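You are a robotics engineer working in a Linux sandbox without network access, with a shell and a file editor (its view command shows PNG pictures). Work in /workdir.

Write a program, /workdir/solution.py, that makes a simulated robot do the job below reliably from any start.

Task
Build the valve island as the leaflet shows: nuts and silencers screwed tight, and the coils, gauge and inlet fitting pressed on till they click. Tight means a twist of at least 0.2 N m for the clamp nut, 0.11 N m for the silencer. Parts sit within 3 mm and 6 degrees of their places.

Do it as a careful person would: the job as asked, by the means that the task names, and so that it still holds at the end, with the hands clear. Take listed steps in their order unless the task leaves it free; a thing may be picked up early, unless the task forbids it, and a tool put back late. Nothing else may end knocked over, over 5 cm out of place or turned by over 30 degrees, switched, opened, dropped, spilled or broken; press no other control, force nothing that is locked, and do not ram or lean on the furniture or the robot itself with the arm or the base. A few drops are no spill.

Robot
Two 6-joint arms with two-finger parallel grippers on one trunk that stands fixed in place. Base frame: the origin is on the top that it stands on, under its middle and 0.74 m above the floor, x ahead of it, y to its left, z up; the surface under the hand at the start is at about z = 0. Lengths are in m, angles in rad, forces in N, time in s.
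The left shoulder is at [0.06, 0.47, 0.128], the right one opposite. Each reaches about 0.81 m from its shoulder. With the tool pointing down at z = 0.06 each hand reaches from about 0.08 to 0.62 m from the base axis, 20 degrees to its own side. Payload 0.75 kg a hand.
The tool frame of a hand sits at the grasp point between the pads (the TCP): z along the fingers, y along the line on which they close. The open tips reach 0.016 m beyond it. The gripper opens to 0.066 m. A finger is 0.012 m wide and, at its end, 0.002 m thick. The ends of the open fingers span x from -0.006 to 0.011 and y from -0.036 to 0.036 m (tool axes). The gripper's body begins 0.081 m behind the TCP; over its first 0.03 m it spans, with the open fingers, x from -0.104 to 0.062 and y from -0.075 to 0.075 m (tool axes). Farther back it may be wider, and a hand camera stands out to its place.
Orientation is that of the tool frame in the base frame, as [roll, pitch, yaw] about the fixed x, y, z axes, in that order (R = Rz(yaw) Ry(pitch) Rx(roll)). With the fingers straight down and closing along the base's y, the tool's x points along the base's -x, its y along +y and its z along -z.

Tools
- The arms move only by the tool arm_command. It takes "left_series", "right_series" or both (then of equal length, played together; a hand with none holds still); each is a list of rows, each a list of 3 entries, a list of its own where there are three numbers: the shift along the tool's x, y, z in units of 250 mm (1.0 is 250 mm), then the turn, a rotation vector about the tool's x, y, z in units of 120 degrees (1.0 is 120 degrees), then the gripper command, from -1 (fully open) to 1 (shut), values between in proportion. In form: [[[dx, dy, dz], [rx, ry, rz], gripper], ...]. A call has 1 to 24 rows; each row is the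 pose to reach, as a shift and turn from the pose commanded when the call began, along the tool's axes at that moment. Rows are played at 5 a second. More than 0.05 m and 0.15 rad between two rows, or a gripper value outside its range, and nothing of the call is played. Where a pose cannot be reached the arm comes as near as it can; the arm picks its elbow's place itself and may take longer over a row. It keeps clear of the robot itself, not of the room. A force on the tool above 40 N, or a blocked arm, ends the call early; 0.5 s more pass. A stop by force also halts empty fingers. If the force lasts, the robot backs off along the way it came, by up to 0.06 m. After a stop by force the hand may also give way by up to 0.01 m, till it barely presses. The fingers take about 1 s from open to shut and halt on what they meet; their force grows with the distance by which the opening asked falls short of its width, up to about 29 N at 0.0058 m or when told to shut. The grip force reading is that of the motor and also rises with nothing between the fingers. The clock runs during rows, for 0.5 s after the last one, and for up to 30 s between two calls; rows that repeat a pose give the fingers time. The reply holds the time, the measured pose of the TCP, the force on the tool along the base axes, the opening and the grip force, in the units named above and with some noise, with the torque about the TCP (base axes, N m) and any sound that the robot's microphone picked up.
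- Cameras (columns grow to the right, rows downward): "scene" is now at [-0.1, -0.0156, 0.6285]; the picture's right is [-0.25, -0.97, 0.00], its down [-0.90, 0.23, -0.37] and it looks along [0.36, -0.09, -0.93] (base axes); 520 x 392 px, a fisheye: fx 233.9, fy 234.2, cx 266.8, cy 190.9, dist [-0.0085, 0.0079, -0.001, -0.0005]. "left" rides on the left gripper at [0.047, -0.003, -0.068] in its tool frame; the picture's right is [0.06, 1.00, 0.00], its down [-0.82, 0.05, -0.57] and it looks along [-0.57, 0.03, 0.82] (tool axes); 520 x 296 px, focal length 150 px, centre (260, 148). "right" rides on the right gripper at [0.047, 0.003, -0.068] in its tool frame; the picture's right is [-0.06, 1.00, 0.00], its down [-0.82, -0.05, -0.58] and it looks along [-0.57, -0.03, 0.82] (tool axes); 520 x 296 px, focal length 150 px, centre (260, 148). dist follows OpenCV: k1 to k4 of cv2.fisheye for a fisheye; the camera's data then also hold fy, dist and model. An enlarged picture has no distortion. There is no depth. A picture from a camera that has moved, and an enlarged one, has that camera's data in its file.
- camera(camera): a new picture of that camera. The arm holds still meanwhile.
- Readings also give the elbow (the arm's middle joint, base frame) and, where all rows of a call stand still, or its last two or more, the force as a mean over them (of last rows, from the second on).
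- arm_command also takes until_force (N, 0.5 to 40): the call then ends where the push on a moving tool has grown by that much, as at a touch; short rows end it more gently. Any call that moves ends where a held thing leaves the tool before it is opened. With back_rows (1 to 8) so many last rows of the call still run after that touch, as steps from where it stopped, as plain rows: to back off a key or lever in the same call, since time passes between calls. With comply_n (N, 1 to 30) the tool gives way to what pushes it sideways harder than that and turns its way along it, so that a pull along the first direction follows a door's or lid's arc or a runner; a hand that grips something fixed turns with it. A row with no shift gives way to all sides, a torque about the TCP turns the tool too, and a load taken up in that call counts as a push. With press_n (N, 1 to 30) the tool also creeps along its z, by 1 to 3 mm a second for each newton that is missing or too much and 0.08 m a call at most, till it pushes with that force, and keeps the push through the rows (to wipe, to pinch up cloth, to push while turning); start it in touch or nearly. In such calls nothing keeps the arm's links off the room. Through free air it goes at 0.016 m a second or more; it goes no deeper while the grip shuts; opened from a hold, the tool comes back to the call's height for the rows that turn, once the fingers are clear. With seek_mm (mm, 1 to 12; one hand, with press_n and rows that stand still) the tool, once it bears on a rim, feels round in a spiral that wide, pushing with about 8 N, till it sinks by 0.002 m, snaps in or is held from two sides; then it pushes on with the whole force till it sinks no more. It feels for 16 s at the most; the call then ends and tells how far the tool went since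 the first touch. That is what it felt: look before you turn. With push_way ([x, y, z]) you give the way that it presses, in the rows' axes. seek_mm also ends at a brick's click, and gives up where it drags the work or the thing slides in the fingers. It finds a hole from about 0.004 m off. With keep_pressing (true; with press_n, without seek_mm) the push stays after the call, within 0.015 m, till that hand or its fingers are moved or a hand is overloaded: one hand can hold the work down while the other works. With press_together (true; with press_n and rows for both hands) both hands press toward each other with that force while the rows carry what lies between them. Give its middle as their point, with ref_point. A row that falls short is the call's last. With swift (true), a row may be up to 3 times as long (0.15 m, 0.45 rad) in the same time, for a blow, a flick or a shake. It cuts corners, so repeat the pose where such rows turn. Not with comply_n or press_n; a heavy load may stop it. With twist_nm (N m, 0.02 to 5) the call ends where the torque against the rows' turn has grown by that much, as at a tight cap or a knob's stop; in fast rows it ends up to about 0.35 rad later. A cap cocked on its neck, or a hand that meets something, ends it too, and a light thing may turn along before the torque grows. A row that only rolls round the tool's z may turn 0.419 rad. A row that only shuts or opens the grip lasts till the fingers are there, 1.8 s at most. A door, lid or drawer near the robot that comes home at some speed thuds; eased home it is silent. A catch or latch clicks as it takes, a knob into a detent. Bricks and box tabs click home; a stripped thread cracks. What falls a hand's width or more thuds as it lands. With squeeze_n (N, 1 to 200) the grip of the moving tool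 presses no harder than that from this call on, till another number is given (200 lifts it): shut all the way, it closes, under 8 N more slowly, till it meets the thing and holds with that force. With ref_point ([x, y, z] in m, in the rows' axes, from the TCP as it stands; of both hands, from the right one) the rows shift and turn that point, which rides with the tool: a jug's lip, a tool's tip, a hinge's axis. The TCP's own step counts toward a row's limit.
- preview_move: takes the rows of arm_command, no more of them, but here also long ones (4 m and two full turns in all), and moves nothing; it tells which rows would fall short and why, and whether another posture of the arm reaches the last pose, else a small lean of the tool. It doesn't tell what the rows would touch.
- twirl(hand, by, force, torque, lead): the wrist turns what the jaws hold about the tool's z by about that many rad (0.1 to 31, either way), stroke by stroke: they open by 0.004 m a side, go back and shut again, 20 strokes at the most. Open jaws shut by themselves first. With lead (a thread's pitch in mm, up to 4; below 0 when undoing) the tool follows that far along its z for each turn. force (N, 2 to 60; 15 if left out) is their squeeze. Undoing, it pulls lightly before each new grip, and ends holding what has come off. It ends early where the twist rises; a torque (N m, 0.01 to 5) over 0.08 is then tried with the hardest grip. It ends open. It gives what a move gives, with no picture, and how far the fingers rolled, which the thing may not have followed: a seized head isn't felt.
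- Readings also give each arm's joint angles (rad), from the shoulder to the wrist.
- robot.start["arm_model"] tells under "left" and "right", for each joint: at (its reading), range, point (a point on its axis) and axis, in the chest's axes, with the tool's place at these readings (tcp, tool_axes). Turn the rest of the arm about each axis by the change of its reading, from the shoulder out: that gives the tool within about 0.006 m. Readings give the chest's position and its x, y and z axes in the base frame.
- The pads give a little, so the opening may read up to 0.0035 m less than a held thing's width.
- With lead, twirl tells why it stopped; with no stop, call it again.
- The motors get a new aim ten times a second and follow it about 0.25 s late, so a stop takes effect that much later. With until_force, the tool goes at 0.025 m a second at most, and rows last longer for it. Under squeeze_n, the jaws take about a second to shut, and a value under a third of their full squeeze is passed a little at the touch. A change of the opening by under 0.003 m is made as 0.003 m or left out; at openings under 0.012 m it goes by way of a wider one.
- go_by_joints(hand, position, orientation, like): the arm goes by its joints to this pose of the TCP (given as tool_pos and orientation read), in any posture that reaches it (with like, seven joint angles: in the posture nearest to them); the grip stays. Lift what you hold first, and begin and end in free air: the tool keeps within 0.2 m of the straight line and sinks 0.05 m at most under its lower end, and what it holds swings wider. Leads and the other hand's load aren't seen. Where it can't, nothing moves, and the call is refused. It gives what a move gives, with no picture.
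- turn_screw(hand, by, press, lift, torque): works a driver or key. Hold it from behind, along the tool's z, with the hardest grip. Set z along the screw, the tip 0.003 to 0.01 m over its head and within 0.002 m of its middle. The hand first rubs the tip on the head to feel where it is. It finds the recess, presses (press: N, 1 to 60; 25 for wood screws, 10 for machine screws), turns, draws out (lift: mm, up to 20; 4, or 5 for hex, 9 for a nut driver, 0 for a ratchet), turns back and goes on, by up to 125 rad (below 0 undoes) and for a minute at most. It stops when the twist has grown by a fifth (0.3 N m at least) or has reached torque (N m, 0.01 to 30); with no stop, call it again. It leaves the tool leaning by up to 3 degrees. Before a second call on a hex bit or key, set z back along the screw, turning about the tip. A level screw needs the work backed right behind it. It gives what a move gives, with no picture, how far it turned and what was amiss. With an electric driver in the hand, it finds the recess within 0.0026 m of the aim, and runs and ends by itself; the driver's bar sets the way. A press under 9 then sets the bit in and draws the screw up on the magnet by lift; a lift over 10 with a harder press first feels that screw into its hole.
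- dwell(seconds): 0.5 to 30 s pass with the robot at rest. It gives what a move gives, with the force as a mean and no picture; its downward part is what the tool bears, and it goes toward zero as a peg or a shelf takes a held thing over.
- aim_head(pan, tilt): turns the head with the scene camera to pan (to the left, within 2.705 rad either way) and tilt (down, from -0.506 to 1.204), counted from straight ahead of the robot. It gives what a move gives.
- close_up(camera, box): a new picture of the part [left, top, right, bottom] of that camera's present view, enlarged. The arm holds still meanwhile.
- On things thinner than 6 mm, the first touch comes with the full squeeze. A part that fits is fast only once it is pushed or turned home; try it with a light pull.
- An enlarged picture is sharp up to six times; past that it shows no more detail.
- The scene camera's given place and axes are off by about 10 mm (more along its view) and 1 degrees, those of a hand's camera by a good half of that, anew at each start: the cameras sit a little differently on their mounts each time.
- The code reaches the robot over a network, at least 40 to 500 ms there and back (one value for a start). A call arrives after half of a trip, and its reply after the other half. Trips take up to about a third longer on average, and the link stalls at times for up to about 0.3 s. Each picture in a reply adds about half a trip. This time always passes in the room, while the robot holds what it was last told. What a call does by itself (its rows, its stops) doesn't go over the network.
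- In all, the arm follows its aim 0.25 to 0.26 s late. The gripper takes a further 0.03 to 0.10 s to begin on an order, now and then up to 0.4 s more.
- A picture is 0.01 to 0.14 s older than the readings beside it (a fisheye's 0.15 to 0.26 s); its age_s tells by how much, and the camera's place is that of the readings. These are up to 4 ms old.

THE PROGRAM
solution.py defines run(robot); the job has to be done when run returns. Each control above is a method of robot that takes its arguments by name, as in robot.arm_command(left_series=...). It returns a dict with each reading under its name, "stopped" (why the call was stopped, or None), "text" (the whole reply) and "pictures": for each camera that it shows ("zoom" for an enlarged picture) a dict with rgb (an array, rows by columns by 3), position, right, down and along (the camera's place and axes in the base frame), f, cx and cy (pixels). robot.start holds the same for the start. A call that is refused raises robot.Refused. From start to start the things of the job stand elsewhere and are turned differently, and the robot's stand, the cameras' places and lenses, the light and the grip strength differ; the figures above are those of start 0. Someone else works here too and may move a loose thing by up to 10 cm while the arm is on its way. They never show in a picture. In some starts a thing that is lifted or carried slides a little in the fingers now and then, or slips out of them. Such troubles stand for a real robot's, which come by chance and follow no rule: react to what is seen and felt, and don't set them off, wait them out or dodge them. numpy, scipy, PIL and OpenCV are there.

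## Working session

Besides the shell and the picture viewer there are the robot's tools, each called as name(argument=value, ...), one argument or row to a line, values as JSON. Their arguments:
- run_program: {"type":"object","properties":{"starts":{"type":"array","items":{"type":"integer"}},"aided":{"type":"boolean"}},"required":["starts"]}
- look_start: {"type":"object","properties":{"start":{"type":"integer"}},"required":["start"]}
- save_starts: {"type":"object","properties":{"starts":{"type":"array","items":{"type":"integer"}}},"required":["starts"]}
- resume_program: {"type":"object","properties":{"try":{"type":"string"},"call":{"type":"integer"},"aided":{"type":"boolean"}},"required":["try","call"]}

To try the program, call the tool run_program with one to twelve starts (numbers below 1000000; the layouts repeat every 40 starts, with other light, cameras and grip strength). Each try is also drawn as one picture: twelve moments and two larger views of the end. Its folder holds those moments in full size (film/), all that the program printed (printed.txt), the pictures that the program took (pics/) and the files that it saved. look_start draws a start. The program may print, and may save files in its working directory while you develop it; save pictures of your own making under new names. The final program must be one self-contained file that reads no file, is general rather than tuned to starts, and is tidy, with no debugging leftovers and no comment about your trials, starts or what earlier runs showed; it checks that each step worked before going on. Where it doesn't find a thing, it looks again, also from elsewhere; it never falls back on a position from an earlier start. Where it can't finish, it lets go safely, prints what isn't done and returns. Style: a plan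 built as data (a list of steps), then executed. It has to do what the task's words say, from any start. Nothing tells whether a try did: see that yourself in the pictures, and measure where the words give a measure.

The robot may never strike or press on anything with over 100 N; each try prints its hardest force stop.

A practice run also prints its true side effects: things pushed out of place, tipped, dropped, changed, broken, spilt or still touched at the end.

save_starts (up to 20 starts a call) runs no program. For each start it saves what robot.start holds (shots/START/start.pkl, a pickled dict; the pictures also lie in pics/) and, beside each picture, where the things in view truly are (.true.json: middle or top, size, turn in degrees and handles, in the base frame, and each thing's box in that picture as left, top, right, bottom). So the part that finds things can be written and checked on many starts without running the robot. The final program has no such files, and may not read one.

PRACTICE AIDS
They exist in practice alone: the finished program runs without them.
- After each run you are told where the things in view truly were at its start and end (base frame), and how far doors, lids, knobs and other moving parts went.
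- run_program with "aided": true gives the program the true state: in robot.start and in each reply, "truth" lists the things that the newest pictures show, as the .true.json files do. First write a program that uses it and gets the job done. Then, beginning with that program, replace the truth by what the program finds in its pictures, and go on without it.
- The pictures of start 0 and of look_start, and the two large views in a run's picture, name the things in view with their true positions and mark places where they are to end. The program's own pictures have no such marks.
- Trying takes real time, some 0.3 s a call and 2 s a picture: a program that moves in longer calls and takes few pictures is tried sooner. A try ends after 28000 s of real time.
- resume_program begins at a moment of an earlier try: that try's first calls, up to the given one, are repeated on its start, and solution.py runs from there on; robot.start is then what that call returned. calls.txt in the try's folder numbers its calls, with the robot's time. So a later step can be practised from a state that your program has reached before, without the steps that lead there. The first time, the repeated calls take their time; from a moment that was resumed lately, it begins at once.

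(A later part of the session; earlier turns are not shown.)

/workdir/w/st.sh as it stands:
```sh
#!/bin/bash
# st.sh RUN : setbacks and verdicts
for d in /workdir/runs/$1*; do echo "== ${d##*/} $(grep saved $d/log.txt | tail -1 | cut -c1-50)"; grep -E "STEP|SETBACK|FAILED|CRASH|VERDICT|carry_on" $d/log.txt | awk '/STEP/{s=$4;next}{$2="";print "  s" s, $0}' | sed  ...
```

run_program(
  starts=[4,5,6,8,9,10,11,12,13,14,16,17],
  aided=true,
)

```text
start 4: the program ran to its end; ended at 2064 s after 1049 calls; force stops 0; side effects: none; picture: runs/026_start4/film.png
truly, at the start (base frame, m): clamp bar middle [0.405, -0.003, 0.005], turned 101.0 degrees; seal plate middle [0.28, 0.387, 0.017], turned -90.0 degrees; blue valve middle [0.422, 0.164, 0.028], turned -173.0 degrees; seal plate middle [0.28, 0.338, 0.017], turned -90.0 degrees; red valve middle [0.577, 0.265, 0.028], turned -172.0 degrees; seal plate middle [0.28, 0.291, 0.017], turned -90.0 degrees; blue valve middle [0.431, 0.293, 0.028], turned -109.0 degrees; seal plate middle [0.28, 0.243, 0.017], turned -90.0 degrees; silver valve middle [0.089, 0.107, 0.028], turned -119.0 degrees; solenoid coil middle [0.379, -0.17, 0.013], turned 75.0 degrees; solenoid coil middle [0.247, -0.093, 0.013], turned -81.0 degrees; solenoid coil middle [0.237, 0.029, 0.013], turned 132.0 degrees; solenoid coil middle [0.506, -0.072, 0.013], turned -72.0 degrees; clamp nut middle [0.445, -0.166, 0.008], turned 26.0 degrees; clamp nut middle [0.179, 0.015, 0.008], turned -38.0 degrees; silencer middle [0.21, -0.301, 0.009], turned 120.0 degrees
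truly, at the end (base frame, m): clamp bar middle [0.286, 0.0, 0.075], turned 90.0 degrees; seal plate middle [0.3, 0.06, 0.035], turned -90.0 degrees; blue valve middle [0.3, -0.02, 0.065], turned -89.0 degrees; red valve middle [0.3, 0.02, 0.065], turned -91.0 degrees; blue valve middle [0.3, 0.06, 0.065], turned -91.0 degrees; seal plate middle [0.3, -0.06, 0.035], turned 90.0 degrees; silver valve middle [0.3, -0.06, 0.065], turned -90.0 degrees; solenoid coil middle [0.315, -0.06, 0.083], turned 91.0 degrees; solenoid coil middle [0.315, -0.02, 0.083], turned -1.0 degrees; solenoid coil middle [0.315, 0.06, 0.083], turned 180.0 degrees; solenoid coil middle [0.315, 0.02, 0.083], turned 179.0 degrees; clamp nut middle [0.286, -0.092, 0.087], turned -13.0 degrees; clamp nut middle [0.286, 0.092, 0.087], turned 110.0 degrees; silencer middle [0.318, 0.138, 0.048], turned -100.0 degrees; silencer middle [0.318, -0.138, 0.048], turned -152.0 degrees; inlet fitting middle [0.281, -0.138, 0.037], turned -30.0 degrees
silencer: the fingers did not get down beside the silencer

start 5: the program ran to its end; ended at 1933 s after 1022 calls; force stops 1, the hardest at 43 N; side effects: none; picture: runs/026_start5/film.png
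truly, at the start (base frame, m): clamp bar middle [0.495, -0.03, 0.005], turned -98.0 degrees; seal plate middle [0.28, 0.537, 0.017], turned -90.0 degrees; blue valve middle [0.211, 0.251, 0.028], turned -84.0 degrees; seal plate middle [0.28, 0.489, 0.017], turned -90.0 degrees; red valve middle [0.438, 0.14, 0.028], turned 123.0 degrees; seal plate middle [0.28, 0.441, 0.017], turned -90.0 degrees; blue valve middle [0.192, 0.344, 0.028], turned -160.0 degrees; seal plate middle [0.28, 0.393, 0.017], turned -90.0 degrees; silver valve middle [0.462, 0.359, 0.028], turned 5.0 degrees; solenoid coil middle [0.367, 0.143, 0.013], turned -77.0 degrees; solenoid coil middle [0.387, -0.271, 0.013], turned 83.0 degrees; solenoid coil middle [0.375, 0.031, 0.013], turned 104.0 degrees; solenoid coil middle [0.166, -0.221, 0.013], turned 39.0 degrees; clamp nut middle [0.409, -0.017, 0.008], turned -82.0 degrees; clamp nut middle [0.418, 0.261, 0.008], turned 173.0 degrees; silencer middle [0.327, -0.051, 0.009], turned 132.0 degrees
truly, at the end (base frame, m): clamp bar middle [0.287, 0.149, 0.075], turned -90.0 degrees; blue valve middle [0.3, 0.13, 0.065], turned -90.0 degrees; red valve middle [0.3, 0.17, 0.065], turned -90.0 degrees; blue valve middle [0.3, 0.21, 0.065], turned -90.0 degrees; seal plate middle [0.3, 0.09, 0.035], turned -90.0 degrees; silver valve middle [0.3, 0.09, 0.065], turned -91.0 degrees; solenoid coil middle [0.315, 0.21, 0.083], turned 1.0 degrees; solenoid coil middle [0.315, 0.09, 0.083], turned -179.0 degrees; solenoid coil middle [0.315, 0.17, 0.083], turned -179.0 degrees; solenoid coil middle [0.315, 0.13, 0.083], turned 90.0 degrees; clamp nut middle [0.286, 0.058, 0.087], turned -87.0 degrees; clamp nut middle [0.286, 0.242, 0.087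], turned -80.0 degrees; silencer middle [0.318, 0.288, 0.048], turned -48.0 degrees; silencer middle [0.318, 0.012, 0.048], turned -178.0 degrees; inlet fitting middle [0.281, 0.012, 0.037], turned -89.0 degrees; pressure gauge middle [0.281, 0.288, 0.038], turned -90.0 degrees
clamp bar: the clamp bar does not sit at its place
clamp nut: the clamp nut is not where it was

start 6: the program ran to its end; ended at 1935 s after 1051 calls; force stops 0; side effects: none; picture: runs/026_start6/film.png
truly, at the start (base frame, m): clamp bar middle [0.375, 0.036, 0.005], turned -73.0 degrees; seal plate middle [0.28, 0.387, 0.017], turned -90.0 degrees; blue valve middle [0.441, 0.372, 0.028], turned -171.0 degrees; seal plate middle [0.28, 0.339, 0.017], turned -90.0 degrees; red valve middle [0.487, 0.209, 0.028], turned -123.0 degrees; seal plate middle [0.28, 0.291, 0.017], turned -90.0 degrees; blue valve middle [0.518, 0.085, 0.028], turned 39.0 degrees; seal plate middle [0.28, 0.243, 0.017], turned -90.0 degrees; silver valve middle [0.167, 0.357, 0.028], turned 54.0 degrees; solenoid coil middle [0.234, 0.057, 0.013], turned 39.0 degrees; solenoid coil middle [0.391, -0.263, 0.013], turned 65.0 degrees; solenoid coil middle [0.413, -0.121, 0.013], turned 3.0 degrees; solenoid coil middle [0.397, -0.38, 0.013], turned -2.0 degrees; clamp nut middle [0.521, -0.045, 0.008], turned -22.0 degrees; clamp nut middle [0.46, -0.123, 0.008], turned 66.0 degrees; silencer middle [0.363, -0.147, 0.009], turned 35.0 degrees
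truly, at the end (base frame, m): clamp bar middle [0.286, 0.001, 0.075], turned 90.0 degrees; seal plate middle [0.3, 0.06, 0.035], turned -90.0 degrees; blue valve middle [0.3, 0.06, 0.065], turned -90.0 degrees; red valve middle [0.3, 0.02, 0.065], turned -90.0 degrees; blue valve middle [0.3, -0.02, 0.065], turned -89.0 degrees; seal plate middle [0.3, -0.06, 0.035], turned 90.0 degrees; silver valve middle [0.3, -0.06, 0.065], turned -90.0 degrees; solenoid coil middle [0.315, 0.06, 0.083], turned 90.0 degrees; solenoid coil middle [0.315, -0.02, 0.083], turned 89.0 degrees; solenoid coil middle [0.315, 0.02, 0.083], turned -89.0 degrees; solenoid coil middle [0.315, -0.06, 0.083], turned 90.0 degrees; clamp nut middle [0.286, 0.092, 0.087], turned 155.0 degrees; clamp nut middle [0.286, -0.092, 0.087], turned 55.0 degrees; silencer middle [0.318, -0.138, 0.048], turned -161.0 degrees; silencer middle [0.318, 0.138, 0.048], turned -70.0 degrees; inlet fitting middle [0.281, -0.138, 0.037], turned -30.0 degrees
silver valve: the fingers did not get down beside the silver valve
silver valve: the fingers did not get down beside the silver valve
clamp bar: no hand can bring the clamp bar to its place
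clamp bar: no hand can bring the clamp bar to its place

start 8: the program ran to its end; ended at 1925 s after 1028 calls; force stops 0; side effects: none; picture: runs/026_start8/film.png
truly, at the start (base frame, m): clamp bar middle [0.42, -0.04, 0.005], turned -101.0 degrees; seal plate middle [0.28, 0.337, 0.017], turned -90.0 degrees; blue valve middle [0.362, 0.185, 0.028], turned 119.0 degrees; seal plate middle [0.28, 0.289, 0.017], turned -90.0 degrees; red valve middle [0.429, 0.359, 0.028], turned -60.0 degrees; seal plate middle [0.28, 0.241, 0.017], turned -90.0 degrees; blue valve middle [0.463, 0.184, 0.028], turned -100.0 degrees; seal plate middle [0.28, 0.193, 0.017], turned -90.0 degrees; silver valve middle [0.222, 0.46, 0.028], turned 9.0 degrees; solenoid coil middle [0.365, -0.3, 0.013], turned 112.0 degrees; solenoid coil middle [0.367, -0.484, 0.013], turned 119.0 degrees; solenoid coil middle [0.23, -0.476, 0.013], turned 61.0 degrees; solenoid coil middle [0.457, -0.432, 0.013], turned 28.0 degrees; clamp nut middle [0.412, 0.104, 0.008], turned 43.0 degrees; clamp nut middle [0.181, -0.259, 0.008], turned -58.0 degrees; silencer middle [0.34, -0.246, 0.009], turned -72.0 degrees
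truly, at the end (base frame, m): clamp bar middle [0.287, -0.05, 0.075], turned -90.0 degrees; seal plate middle [0.3, 0.01, 0.035], turned -90.0 degrees; blue valve middle [0.3, -0.07, 0.065], turned -90.0 degrees; red valve middle [0.3, -0.03, 0.065], turned -90.0 degrees; blue valve middle [0.3, 0.01, 0.065], turned -90.0 degrees; seal plate middle [0.3, -0.11, 0.035], turned 90.0 degrees; silver valve middle [0.3, -0.11, 0.065], turned -90.0 degrees; solenoid coil middle [0.315, 0.01, 0.083], turned 91.0 degrees; solenoid coil middle [0.315, -0.11, 0.083], turned 179.0 degrees; solenoid coil middle [0.315, -0.07, 0.083], turned 90.0 degrees; solenoid coil middle [0.315, -0.03, 0.083], turned 89.0 degrees; clamp nut middle [0.286, 0.042, 0.087], turned 128.0 degrees; clamp nut middle [0.286, -0.142, 0.087], turned -92.0 degrees; silencer middle [0.318, -0.188, 0.048], turned -153.0 degrees; silencer middle [0.318, 0.088, 0.048], turned 71.0 degrees; inlet fitting middle [0.281, -0.188, 0.037], turned -147.0 degrees
blue valve: the left arm was stopped: stopped in row 6 (left hand): the held thing left the tool; the commanded pose is now the measured one
the blue valve is not where it was
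inlet fitting: the fingers did not get down beside the inlet fitting

start 9: the program ran to its end; ended at 1870 s after 1016 calls; force stops 2, the hardest at 54 N; side effects: none; picture: runs/026_start9/film.png
truly, at the start (base frame, m): clamp bar middle [0.343, -0.042, 0.005], turned -81.0 degrees; seal plate middle [0.23, 0.287, 0.017], turned -90.0 degrees; blue valve middle [0.089, 0.038, 0.028], turned -4.0 degrees; seal plate middle [0.23, 0.239, 0.017], turned -90.0 degrees; red valve middle [0.434, 0.039, 0.028], turned 160.0 degrees; seal plate middle [0.23, 0.191, 0.017], turned -90.0 degrees; blue valve middle [0.183, 0.017, 0.028], turned 86.0 degrees; seal plate middle [0.23, 0.143, 0.017], turned -90.0 degrees; silver valve middle [0.376, 0.35, 0.028], turned -116.0 degrees; solenoid coil middle [0.358, -0.266, 0.013], turned -178.0 degrees; solenoid coil middle [0.4, -0.063, 0.013], turned -86.0 degrees; solenoid coil middle [0.081, -0.328, 0.013], turned 8.0 degrees; solenoid coil middle [0.145, -0.24, 0.013], turned -160.0 degrees; clamp nut middle [0.167, -0.106, 0.008], turned -68.0 degrees; clamp nut middle [0.305, -0.289, 0.008], turned 97.0 degrees; silencer middle [0.418, -0.233, 0.009], turned -86.0 degrees
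truly, at the end (base frame, m): clamp bar middle [0.236, -0.099, 0.077], turned -90.0 degrees; blue valve middle [0.25, -0.039, 0.066], turned -90.0 degrees; red valve middle [0.25, -0.08, 0.066], turned -90.0 degrees; seal plate middle [0.25, -0.12, 0.035], turned 90.0 degrees; blue valve middle [0.25, -0.12, 0.066], turned -90.0 degrees; seal plate middle [0.25, -0.16, 0.035], turned -90.0 degrees; silver valve middle [0.25, -0.16, 0.066], turned -90.0 degrees; solenoid coil middle [0.265, -0.12, 0.083], turned -90.0 degrees; solenoid coil middle [0.265, -0.039, 0.083], turned -91.0 degrees; solenoid coil middle [0.265, -0.16, 0.083], turned 0.0 degrees; solenoid coil middle [0.265, -0.08, 0.083], turned -90.0 degrees; clamp nut middle [0.236, -0.008, 0.087], turned 114.0 degrees; clamp nut middle [0.236, -0.192, 0.092], turned 160.0 degrees; silencer middle [0.268, -0.238, 0.048], turned -126.0 degrees; silencer middle [0.268, 0.038, 0.048], turned -8.0 degrees; inlet fitting middle [0.231, -0.238, 0.037], turned 151.0 degrees
clamp bar: the clamp bar does not go down to its seat
coil: the fingers did not get down beside the coil
coil: the coil is not where it was

start 10: the program ran to its end; ended at 2452 s after 1255 calls; force stops 0; side effects: none; picture: runs/026_start10/film.png
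truly, at the start (base frame, m): clamp bar middle [0.198, -0.141, 0.005], turned -62.0 degrees; seal plate middle [0.28, 0.287, 0.017], turned -90.0 degrees; blue valve middle [0.079, 0.203, 0.028], turned 24.0 degrees; seal plate middle [0.28, 0.239, 0.017], turned -90.0 degrees; red valve middle [0.377, -0.102, 0.028], turned -172.0 degrees; seal plate middle [0.28, 0.191, 0.017], turned -90.0 degrees; blue valve middle [0.579, 0.111, 0.028], turned -81.0 degrees; seal plate middle [0.28, 0.143, 0.017], turned -90.0 degrees; silver valve middle [0.362, 0.283, 0.028], turned 57.0 degrees; solenoid coil middle [0.197, 0.008, 0.013], turned 109.0 degrees; solenoid coil middle [0.489, -0.071, 0.013], turned -62.0 degrees; solenoid coil middle [0.426, -0.191, 0.013], turned -127.0 degrees; solenoid coil middle [0.489, -0.19, 0.013], turned -92.0 degrees; clamp nut middle [0.091, -0.046, 0.008], turned -180.0 degrees; clamp nut middle [0.477, -0.254, 0.008], turned -151.0 degrees; silencer middle [0.207, -0.516, 0.009], turned -98.0 degrees
truly, at the end (base frame, m): clamp bar middle [0.285, -0.101, 0.075], turned -90.0 degrees; blue valve middle [0.3, -0.04, 0.065], turned -90.0 degrees; red valve middle [0.3, -0.08, 0.065], turned -90.0 degrees; seal plate middle [0.3, -0.12, 0.035], turned 90.0 degrees; blue valve middle [0.3, -0.12, 0.065], turned -90.0 degrees; seal plate middle [0.3, -0.16, 0.035], turned 90.0 degrees; silver valve middle [0.3, -0.16, 0.065], turned -90.0 degrees; solenoid coil middle [0.315, -0.04, 0.083], turned 180.0 degrees; solenoid coil middle [0.315, -0.08, 0.083], turned 0.0 degrees; solenoid coil middle [0.315, -0.16, 0.083], turned -90.0 degrees; solenoid coil middle [0.315, -0.12, 0.083], turned -90.0 degrees; clamp nut middle [0.286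, -0.008, 0.087], turned -25.0 degrees; clamp nut middle [0.286, -0.192, 0.087], turned 169.0 degrees; silencer middle [0.318, -0.238, 0.048], turned -159.0 degrees; silencer middle [0.318, 0.038, 0.048], turned -69.0 degrees; inlet fitting middle [0.347, -0.228, 0.007], turned 168.0 degrees
silencer: the silencer is not where it was
silencer: the fingers did not get down beside the silencer
silencer: the fingers did not get down beside the silencer
silencer: the fingers did not get down beside the silencer
silencer: the fingers did not get down beside the silencer
inlet fitting: no hand can bring the inlet fitting to its place
inlet fitting: no hand can bring the inlet fitting to its place
inlet fitting: no hand can bring the inlet fitting to its place
inlet fitting: no hand can bring the inlet fitting to its place
inlet fitting: no hand can bring the inlet fitting to its place
inlet fitting: no hand can bring the inlet fitting to its place
inlet fitting: no hand can bring the inlet fitting to its place
inlet fitting: no hand can bring the inlet fitting to its place
not done: inlet fitting

start 11: the program ran to its end; ended at 1265 s after 613 calls; force stops 1, the hardest at 53 N; side effects: none; picture: runs/026_start11/film.png
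truly, at the start (base frame, m): clamp bar middle [0.356, -0.265, 0.005], turned -90.0 degrees; seal plate middle [0.28, 0.237, 0.017], turned -90.0 degrees; blue valve middle [0.506, -0.073, 0.028], turned 163.0 degrees; seal plate middle [0.28, 0.189, 0.017], turned -90.0 degrees; red valve middle [0.24, -0.101, 0.028], turned -165.0 degrees; seal plate middle [0.28, 0.141, 0.017], turned -90.0 degrees; blue valve middle [0.434, 0.08, 0.028], turned -140.0 degrees; seal plate middle [0.28, 0.093, 0.017], turned -90.0 degrees; silver valve middle [0.445, 0.33, 0.028], turned -172.0 degrees; solenoid coil middle [0.489, -0.186, 0.013], turned 102.0 degrees; solenoid coil middle [0.271, -0.682, 0.013], turned 139.0 degrees; solenoid coil middle [0.428, -0.462, 0.013], turned -163.0 degrees; solenoid coil middle [0.451, -0.105, 0.013], turned 107.0 degrees; clamp nut middle [0.467, 0.004, 0.008], turned 48.0 degrees; clamp nut middle [0.243, -0.195, 0.008], turned 54.0 degrees; silencer middle [0.218, -0.547, 0.009], turned 149.0 degrees
truly, at the end (base frame, m): clamp bar middle [0.356, -0.265, 0.005], turned -90.0 degrees; seal plate middle [0.3, -0.09, 0.035], turned 90.0 degrees; blue valve middle [0.3, -0.17, 0.066], turned -90.0 degrees; seal plate middle [0.3, -0.129, 0.035], turned 90.0 degrees; red valve middle [0.3, -0.13, 0.066], turned -89.0 degrees; seal plate middle [0.3, -0.17, 0.035], turned 90.0 degrees; blue valve middle [0.3, -0.09, 0.066], turned -90.0 degrees; seal plate middle [0.3, -0.21, 0.035], turned 90.0 degrees; silver valve middle [0.3, -0.21, 0.066], turned -90.0 degrees; solenoid coil middle [0.489, -0.186, 0.013], turned 102.0 degrees; solenoid coil middle [0.271, -0.682, 0.013], turned 139.0 degrees; solenoid coil middle [0.428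, -0.462, 0.013], turned -163.0 degrees; solenoid coil middle [0.451, -0.105, 0.013], turned 107.0 degrees; clamp nut middle [0.467, 0.004, 0.008], turned 48.0 degrees; clamp nut middle [0.243, -0.195, 0.008], turned 54.0 degrees; silencer middle [0.218, -0.547, 0.009], turned 149.0 degrees
silencer: the silencer is not where it was
silencer: the fingers did not get down beside the silencer
silencer: the right arm does not get there
silencer: the right arm does not get there
silencer: the right arm does not get there
silencer: the right arm does not get there
silencer: the right arm does not get there
silencer: the right arm does not get there
not done: silencer
silencer: the right arm does not get there
silencer: the right arm does not get there
silencer: the right arm does not get there
silencer: the right arm does not get there
silencer: the right arm does not get there
silencer: the right arm does not get there
silencer: the right arm does not get there
silencer: the right arm does not get there
not done: silencer
clamp bar: no hand can bring the clamp bar to its place
clamp bar: no hand can bring the clamp bar to its place
clamp bar: no hand can bring the clamp bar to its place
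clamp bar: no hand can bring the clamp bar to its place
clamp bar: no hand can bring the clamp bar to its place
clamp bar: no hand can bring the clamp bar to its place
clamp bar: no hand can bring the clamp bar to its place
clamp bar: no hand can bring the clamp bar to its place
not done: clamp bar

start 12: the program ran to its end; ended at 2241 s after 1148 calls; force stops 1, the hardest at 50 N; side effects: none; picture: runs/026_start12/film.png
truly, at the start (base frame, m): clamp bar middle [0.412, 0.032, 0.005], turned 70.0 degrees; seal plate middle [0.28, 0.337, 0.017], turned -90.0 degrees; blue valve middle [0.384, 0.462, 0.028], turned 72.0 degrees; seal plate middle [0.28, 0.289, 0.017], turned -90.0 degrees; red valve middle [0.459, 0.204, 0.028], turned -127.0 degrees; seal plate middle [0.28, 0.241, 0.017], turned -90.0 degrees; blue valve middle [0.377, 0.205, 0.028], turned -163.0 degrees; seal plate middle [0.28, 0.193, 0.017], turned -90.0 degrees; silver valve middle [0.208, -0.029, 0.028], turned -10.0 degrees; solenoid coil middle [0.368, -0.355, 0.013], turned 162.0 degrees; solenoid coil middle [0.13, -0.115, 0.013], turned 54.0 degrees; solenoid coil middle [0.213, -0.384, 0.013], turned -77.0 degrees; solenoid coil middle [0.407, -0.25, 0.013], turned -176.0 degrees; clamp nut middle [0.506, 0.088, 0.008], turned -95.0 degrees; clamp nut middle [0.468, -0.173, 0.008], turned 96.0 degrees; silencer middle [0.344, -0.242, 0.009], turned -78.0 degrees
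truly, at the end (base frame, m): clamp bar middle [0.286, -0.05, 0.075], turned 90.0 degrees; seal plate middle [0.3, 0.01, 0.035], turned -90.0 degrees; blue valve middle [0.3, 0.01, 0.065], turned -90.0 degrees; red valve middle [0.3, -0.03, 0.065], turned -90.0 degrees; blue valve middle [0.3, -0.07, 0.065], turned -90.0 degrees; seal plate middle [0.301, -0.109, 0.035], turned 90.0 degrees; silver valve middle [0.3, -0.109, 0.065], turned -90.0 degrees; solenoid coil middle [0.315, -0.07, 0.083], turned -91.0 degrees; solenoid coil middle [0.315, 0.01, 0.083], turned 90.0 degrees; solenoid coil middle [0.315, -0.109, 0.083], turned 0.0 degrees; solenoid coil middle [0.315, -0.03, 0.083], turned -90.0 degrees; clamp nut middle [0.286, 0.042, 0.087], turned 151.0 degrees; clamp nut middle [0.286, -0.142, 0.087], turned 39.0 degrees; silencer middle [0.318, -0.188, 0.048], turned 123.0 degrees; silencer middle [0.318, 0.088, 0.048], turned 68.0 degrees; inlet fitting middle [0.281, -0.188, 0.037], turned 90.0 degrees
silencer: the fingers did not get down beside the silencer
seal plate: the left arm was stopped: stopped in row 12 (left hand): the held thing left the tool; the commanded pose is now the measured one
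the seal plate is not where it was
blue valve: the left arm was stopped: stopped in row 7 (left hand): the held thing left the tool; the commanded pose is now the measured one
the blue valve is not where it was
blue valve: no hand can bring the blue valve to its place
silver valve: the right arm was stopped: stopped in row 6 (right hand): the held thing left the tool; the commanded pose is now the measured one
the silver valve is not where it was
inlet fitting: the inlet fitting did not click

start 13: the program ran to its end; ended at 1737 s after 986 calls; force stops 0; side effects: none; picture: runs/026_start13/film.png
truly, at the start (base frame, m): clamp bar middle [0.415, -0.021, 0.005], turned -94.0 degrees; seal plate middle [0.281, 0.337, 0.017], turned -89.0 degrees; blue valve middle [0.217, -0.078, 0.028], turned 159.0 degrees; seal plate middle [0.28, 0.289, 0.017], turned -90.0 degrees; red valve middle [0.484, -0.116, 0.028], turned -59.0 degrees; seal plate middle [0.28, 0.241, 0.017], turned -90.0 degrees; blue valve middle [0.32, 0.403, 0.028], turned -30.0 degrees; seal plate middle [0.28, 0.193, 0.017], turned -90.0 degrees; silver valve middle [0.471, 0.33, 0.028], turned 50.0 degrees; solenoid coil middle [0.562, -0.422, 0.013], turned 87.0 degrees; solenoid coil middle [0.467, -0.19, 0.013], turned 164.0 degrees; solenoid coil middle [0.143, -0.068, 0.013], turned -59.0 degrees; solenoid coil middle [0.528, -0.278, 0.013], turned 36.0 degrees; clamp nut middle [0.347, 0.188, 0.008], turned 115.0 degrees; clamp nut middle [0.389, 0.29, 0.008], turned -159.0 degrees; silencer middle [0.367, -0.068, 0.009], turned -122.0 degrees
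truly, at the end (base frame, m): clamp bar middle [0.286, -0.049, 0.075], turned -90.0 degrees; seal plate middle [0.3, 0.01, 0.035], turned -90.0 degrees; blue valve middle [0.3, -0.07, 0.065], turned -90.0 degrees; red valve middle [0.3, -0.03, 0.065], turned -90.0 degrees; blue valve middle [0.3, 0.01, 0.065], turned -90.0 degrees; seal plate middle [0.3, -0.11, 0.035], turned 90.0 degrees; silver valve middle [0.3, -0.11, 0.065], turned -89.0 degrees; solenoid coil middle [0.315, -0.11, 0.083], turned 179.0 degrees; solenoid coil middle [0.315, -0.03, 0.083], turned 180.0 degrees; solenoid coil middle [0.315, 0.01, 0.083], turned -3.0 degrees; solenoid coil middle [0.315, -0.07, 0.083], turned 179.0 degrees; clamp nut middle [0.286, -0.142, 0.087], turned 30.0 degrees; clamp nut middle [0.286, 0.042, 0.087], turned -76.0 degrees; silencer middle [0.318, 0.088, 0.048], turned -71.0 degrees; silencer middle [0.318, -0.188, 0.048], turned -175.0 degrees; inlet fitting middle [0.281, -0.188, 0.037], turned -150.0 degrees

start 14: the program ran to its end; ended at 1754 s after 971 calls; force stops 0; side effects: none; picture: runs/026_start14/film.png
truly, at the start (base frame, m): clamp bar middle [0.426, -0.092, 0.005], turned -91.0 degrees; seal plate middle [0.28, 0.337, 0.017], turned -90.0 degrees; blue valve middle [0.497, -0.038, 0.028], turned 122.0 degrees; seal plate middle [0.28, 0.289, 0.017], turned -90.0 degrees; red valve middle [0.386, 0.388, 0.028], turned 165.0 degrees; seal plate middle [0.28, 0.241, 0.017], turned -90.0 degrees; blue valve middle [0.435, 0.217, 0.028], turned 53.0 degrees; seal plate middle [0.28, 0.193, 0.017], turned -90.0 degrees; silver valve middle [0.081, 0.261, 0.028], turned -157.0 degrees; solenoid coil middle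 [0.355, -0.199, 0.013], turned -63.0 degrees; solenoid coil middle [0.35, -0.061, 0.013], turned 174.0 degrees; solenoid coil middle [0.214, -0.03, 0.013], turned 18.0 degrees; solenoid coil middle [0.512, -0.196, 0.013], turned 145.0 degrees; clamp nut middle [0.249, 0.076, 0.008], turned 173.0 degrees; clamp nut middle [0.217, -0.275, 0.008], turned 107.0 degrees; silencer middle [0.498, -0.244, 0.009], turned -105.0 degrees
truly, at the end (base frame, m): clamp bar middle [0.286, -0.051, 0.075], turned -90.0 degrees; seal plate middle [0.3, 0.01, 0.035], turned -90.0 degrees; blue valve middle [0.3, -0.07, 0.065], turned -90.0 degrees; red valve middle [0.3, -0.03, 0.065], turned -90.0 degrees; blue valve middle [0.3, 0.01, 0.065], turned -91.0 degrees; seal plate middle [0.3, -0.11, 0.035], turned 90.0 degrees; silver valve middle [0.3, -0.11, 0.065], turned -90.0 degrees; solenoid coil middle [0.315, -0.109, 0.083], turned 0.0 degrees; solenoid coil middle [0.315, -0.03, 0.083], turned 90.0 degrees; solenoid coil middle [0.315, 0.01, 0.083], turned -91.0 degrees; solenoid coil middle [0.315, -0.07, 0.083], turned 90.0 degrees; clamp nut middle [0.286, 0.042, 0.087], turned 32.0 degrees; clamp nut middle [0.286, -0.142, 0.087], turned 61.0 degrees; silencer middle [0.318, 0.088, 0.048], turned -174.0 degrees; silencer middle [0.318, -0.188, 0.048], turned -159.0 degrees; inlet fitting middle [0.281, -0.188, 0.037], turned 88.0 degrees

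start 16: the program ran to its end; ended at 16 s after 32 calls; force stops 0; side effects: none; picture: runs/026_start16/film.png
truly, at the start (base frame, m): clamp bar middle [0.386, -0.01, 0.005], turned 33.0 degrees; seal plate middle [0.23, 0.337, 0.017], turned -90.0 degrees; blue valve middle [0.332, 0.145, 0.028], turned 154.0 degrees; seal plate middle [0.23, 0.289, 0.017], turned -90.0 degrees; red valve middle [0.155, 0.339, 0.028], turned 91.0 degrees; seal plate middle [0.23, 0.241, 0.017], turned -90.0 degrees; blue valve middle [0.152, 0.017, 0.028], turned 7.0 degrees; seal plate middle [0.23, 0.193, 0.017], turned -90.0 degrees; silver valve middle [0.409, 0.139, 0.028], turned 32.0 degrees; solenoid coil middle [0.423, -0.133, 0.013], turned 54.0 degrees; solenoid coil middle [0.381, -0.183, 0.013], turned 130.0 degrees; solenoid coil middle [0.135, -0.18, 0.013], turned 69.0 degrees; solenoid coil middle [0.275, -0.501, 0.013], turned 160.0 degrees; clamp nut middle [0.202, -0.089, 0.008], turned -75.0 degrees; clamp nut middle [0.441, -0.189, 0.008], turned 60.0 degrees; silencer middle [0.329, -0.005, 0.009], turned 134.0 degrees
truly, at the end (base frame, m): clamp bar middle [0.386, -0.01, 0.005], turned 33.0 degrees; seal plate middle [0.23, 0.337, 0.017], turned -90.0 degrees; blue valve middle [0.332, 0.145, 0.028], turned 154.0 degrees; seal plate middle [0.23, 0.289, 0.017], turned -90.0 degrees; red valve middle [0.155, 0.339, 0.028], turned 91.0 degrees; seal plate middle [0.23, 0.241, 0.017], turned -90.0 degrees; blue valve middle [0.152, 0.017, 0.028], turned 7.0 degrees; seal plate middle [0.23, 0.193, 0.017], turned -90.0 degrees; silver valve middle [0.409, 0.139, 0.028], turned 32.0 degrees; solenoid coil middle [0.423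, -0.133, 0.013], turned 54.0 degrees; solenoid coil middle [0.381, -0.183, 0.013], turned 130.0 degrees; solenoid coil middle [0.135, -0.18, 0.013], turned 69.0 degrees; solenoid coil middle [0.275, -0.501, 0.013], turned 160.0 degrees; clamp nut middle [0.202, -0.089, 0.008], turned -75.0 degrees; clamp nut middle [0.441, -0.189, 0.008], turned 60.0 degrees; silencer middle [0.329, -0.005, 0.009], turned 134.0 degrees
Traceback (most recent call last):
  File "solution.py", line 2663, in run
    else: w=Worker(robot); w.prepare(); DEV.save(w)
                           ~~~~~~~~~^^
  File "solution.py", line 1905, in prepare
    raise Setback("the manifold is not in sight")
<run_path>.Setback: the manifold is not in sight

start 17: the program ran to its end; ended at 2108 s after 1143 calls; force stops 0; side effects: none; picture: runs/026_start17/film.png
truly, at the start (base frame, m): clamp bar middle [0.168, -0.049, 0.005], turned -76.0 degrees; seal plate middle [0.28, 0.337, 0.017], turned -90.0 degrees; blue valve middle [0.449, 0.214, 0.028], turned 5.0 degrees; seal plate middle [0.28, 0.289, 0.017], turned -90.0 degrees; red valve middle [0.483, 0.033, 0.028], turned -88.0 degrees; seal plate middle [0.28, 0.241, 0.017], turned -90.0 degrees; blue valve middle [0.448, 0.121, 0.028], turned -100.0 degrees; seal plate middle [0.28, 0.193, 0.017], turned -90.0 degrees; silver valve middle [0.521, 0.276, 0.028], turned 45.0 degrees; solenoid coil middle [0.404, 0.066, 0.013], turned -164.0 degrees; solenoid coil middle [0.068, -0.108, 0.013], turned 105.0 degrees; solenoid coil middle [0.376, -0.212, 0.013], turned 31.0 degrees; solenoid coil middle [0.469, -0.05, 0.013], turned -9.0 degrees; clamp nut middle [0.442, -0.285, 0.008], turned 6.0 degrees;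 clamp nut middle [0.519, 0.168, 0.008], turned 31.0 degrees; silencer middle [0.409, -0.024, 0.009], turned -109.0 degrees
truly, at the end (base frame, m): clamp bar middle [0.286, -0.05, 0.075], turned -90.0 degrees; seal plate middle [0.3, 0.01, 0.035], turned -90.0 degrees; blue valve middle [0.3, 0.01, 0.065], turned -91.0 degrees; red valve middle [0.3, -0.03, 0.065], turned -91.0 degrees; blue valve middle [0.3, -0.07, 0.065], turned -90.0 degrees; seal plate middle [0.3, -0.11, 0.035], turned -89.0 degrees; silver valve middle [0.3, -0.11, 0.065], turned -90.0 degrees; solenoid coil middle [0.315, 0.01, 0.083], turned -180.0 degrees; solenoid coil middle [0.315, -0.07, 0.083], turned 180.0 degrees; solenoid coil middle [0.315, -0.11, 0.083], turned 90.0 degrees; solenoid coil middle [0.315, -0.03, 0.083], turned -1.0 degrees; clamp nut middle [0.286, -0.142, 0.087], turned -10.0 degrees; clamp nut middle [0.286, 0.042, 0.087], turned -95.0 degrees; silencer middle [0.318, 0.088, 0.048], turned 34.0 degrees; silencer middle [0.318, -0.188, 0.048], turned 16.0 degrees; inlet fitting middle [0.281, -0.188, 0.037], turned 83.0 degrees
silencer: the thread of the silencer has not caught
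seal plate: the seal plate is not where it was
inlet fitting: the inlet fitting is not where it was
inlet fitting: the inlet fitting does not sit at its place
```

```bash
cd /workdir; ls; ls src w | head -100; wc -l src/*; w/st.sh 026 220
```

```text
__pycache__
b.sh
build.sh
pics
runs
shots
solution.py
src
start0
w
src:
10_geometry.py
20_shapes.py
30_parts.py
40_vision.py
50_bench.py
60_arm.py
70_planning.py
80_observer.py
85_worker.py
90_run.py
95_dev.py

w:
a.png
b.png
ba.py
ba2.py
base.py
benches
c1.py
c2.py
cal1.py
cal2.py
cal3.py
cal4.py
cal5.py
cal6.py
cfg.py
cu.pkl
dbg
dbg.py
e22.py
e23.py
e24.py
e25.py
e26.py
e27.py
e28.py
e29.py
ed.py
exp1.py
full.py
gal.py
j1.py
kin0.py
lay.py
lg.sh
lib.py
lm.py
log.txt
me.py
mkb.py
mont.py
ng.py
ng2.py
o.txt
o1.txt
o2.txt
off.py
p1.py
p2.py
p3.py
p4.py
p5.py
prof
q1.py
r0.png
res.py
room.py
rw.py
s1.py
s2.py
sh.py
src_018
src_021
src_022
src_023
st.sh
sv.py
sv1.py
sv2.py
sv3.py
t1.py
t2.py
t3.py
t4.py
t5.py
t6.py
t7.py
t8.py
t9.py
top.py
tq.sh
tr.py
tr2.py
v1.py
v2.py
v3.py
v4.py
   129 src/10_geometry.py
   243 src/20_shapes.py
   217 src/30_parts.py
   384 src/40_vision.py
   265 src/50_bench.py
   293 src/60_arm.py
   307 src/70_planning.py
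   288 src/80_observer.py
   450 src/85_worker.py
    15 src/90_run.py
    52 src/95_dev.py
  2643 total
== 026_start10 [1249 2449s] saved real 2009 cpu 289
 s0 [42 the silencer is not where it was
 4  s0 [62 the fingers did not get down beside the silencer
 8  s19 [1046 no hand can bring the inlet fitting to its place
 s19 [1248 FAILED 19 inlet fitting
 s19 [1255 VERDICT gauge:?; inlet fitting:?
== 026_start11 [606 1258s] saved real 1013 cpu 134
 s0 [40 the silencer is not where it was
 s0 [59 the fingers did not get down beside the silencer
 6  s0 [65 the right arm does not get there
 s0 [94 FAILED 0 silencer
 8  s1 [99 the right arm does not get there
 s1 [140 FAILED 1 silencer
 8  s10 [465 no hand can bring the clamp bar to its place
 s10 [488 FAILED 10 clamp bar
 s19 [613 VERDICT silencer:?; silencer:?; clamp bar:?; clamp nut:?; clamp nut:?; coil:?; coil:?; coil:?; coil:?; gauge:?; inlet fitting:?
== 026_start12 [1141 2233s] saved real 1807 cpu 163
 s1 [132 the fingers did not get down beside the silencer
 s5 [359 the left arm was stopped:  12 (left hand): the held thing left the tool
 s5 [362 carry_on the seal plate is not where it was
 s8 [497 the left arm was stopped:  7 (left hand): the held thing left the tool
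 s8 [500 carry_on the blue valve is not where it was
 s8 [513 no hand can bring the blue valve to its place
 s9 [596 the right arm was stopped:  6 (right hand): the held thing left the tool
 s9 [599 carry_on the silver valve is not where it was
 s19 [1121 the inlet fitting did not click
 s19 [1148 VERDICT gauge:?; inlet fitting:[0 0 -1] y-30 t0
== 026_start13 [979 1730s] saved real 1407 cpu 120
 s19 [986 VERDICT gauge:?; inlet fitting:[0 0 -1] y-30 t0
== 026_start14 [964 1745s] saved real 1386 cpu 109
 s19 [971 VERDICT gauge:?; inlet fitting:[0 0 -1] y28 t0
== 026_start16 
 s [32 CRASH Traceback (most recent call last):
== 026_start17 [1136 2101s] saved real 1679 cpu 141
 s0 [101 the thread of the silencer has not caught
 s5 [389 the seal plate is not where it was
 s19 [1008 the inlet fitting is not where it was
 s19 [1109 the inlet fitting does not sit at its place
 s19 [1143 VERDICT gauge:?; inlet fitting:[0 0 -1] y23 t0
== 026_start4 [1042 2054s] saved real 1707 cpu 141
 s0 [44 the fingers did not get down beside the silencer
 s19 [1049 VERDICT gauge:[0 0 0] y135 t0; inlet fitting:[0 0 -1] y-30 t0
== 026_start5 [1015 1924s] saved real 1539 cpu 108
 s10 [505 the clamp bar does not sit at its place
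 s12 [583 the clamp nut is not where it was
 s19 [1022 VERDICT gauge:[0 0 0] y135 t0; inlet fitting:[0 0 -1] y-29 t0
== 026_start6 [1044 1927s] saved real 1558 cpu 143
 2  s9 [468 the fingers did not get down beside the silver valve
 2  s10 [532 no hand can bring the clamp bar to its place
 s19 [1051 VERDICT gauge:?; inlet fitting:[0 0 -1] y-30 t0
== 026_start8 [1021 1916s] saved real 1648 cpu 168
 s8 [437 the left arm was stopped:  6 (left hand): the held thing left the tool
 s8 [440 carry_on the blue valve is not where it was
 s19 [963 the fingers did not get down beside the inlet fitting
 s19 [1028 VERDICT gauge:[0 0 0] y136 t0; inlet fitting:[0 0 -1] y-27 t0
== 026_start9 [1009 1861s] saved real 1487 cpu 138
 s10 [567 the clamp bar does not go down to its seat
 s17 [836 the fingers did not get down beside the coil
 s17 [839 the coil is not where it was
 s19 [1016 VERDICT clamp bar:[0 1 2] y0 t2; clamp nut:[0 0 4] y0 t0; gauge:?; inlet fitting:[0 0 -1] y-29 t0
```

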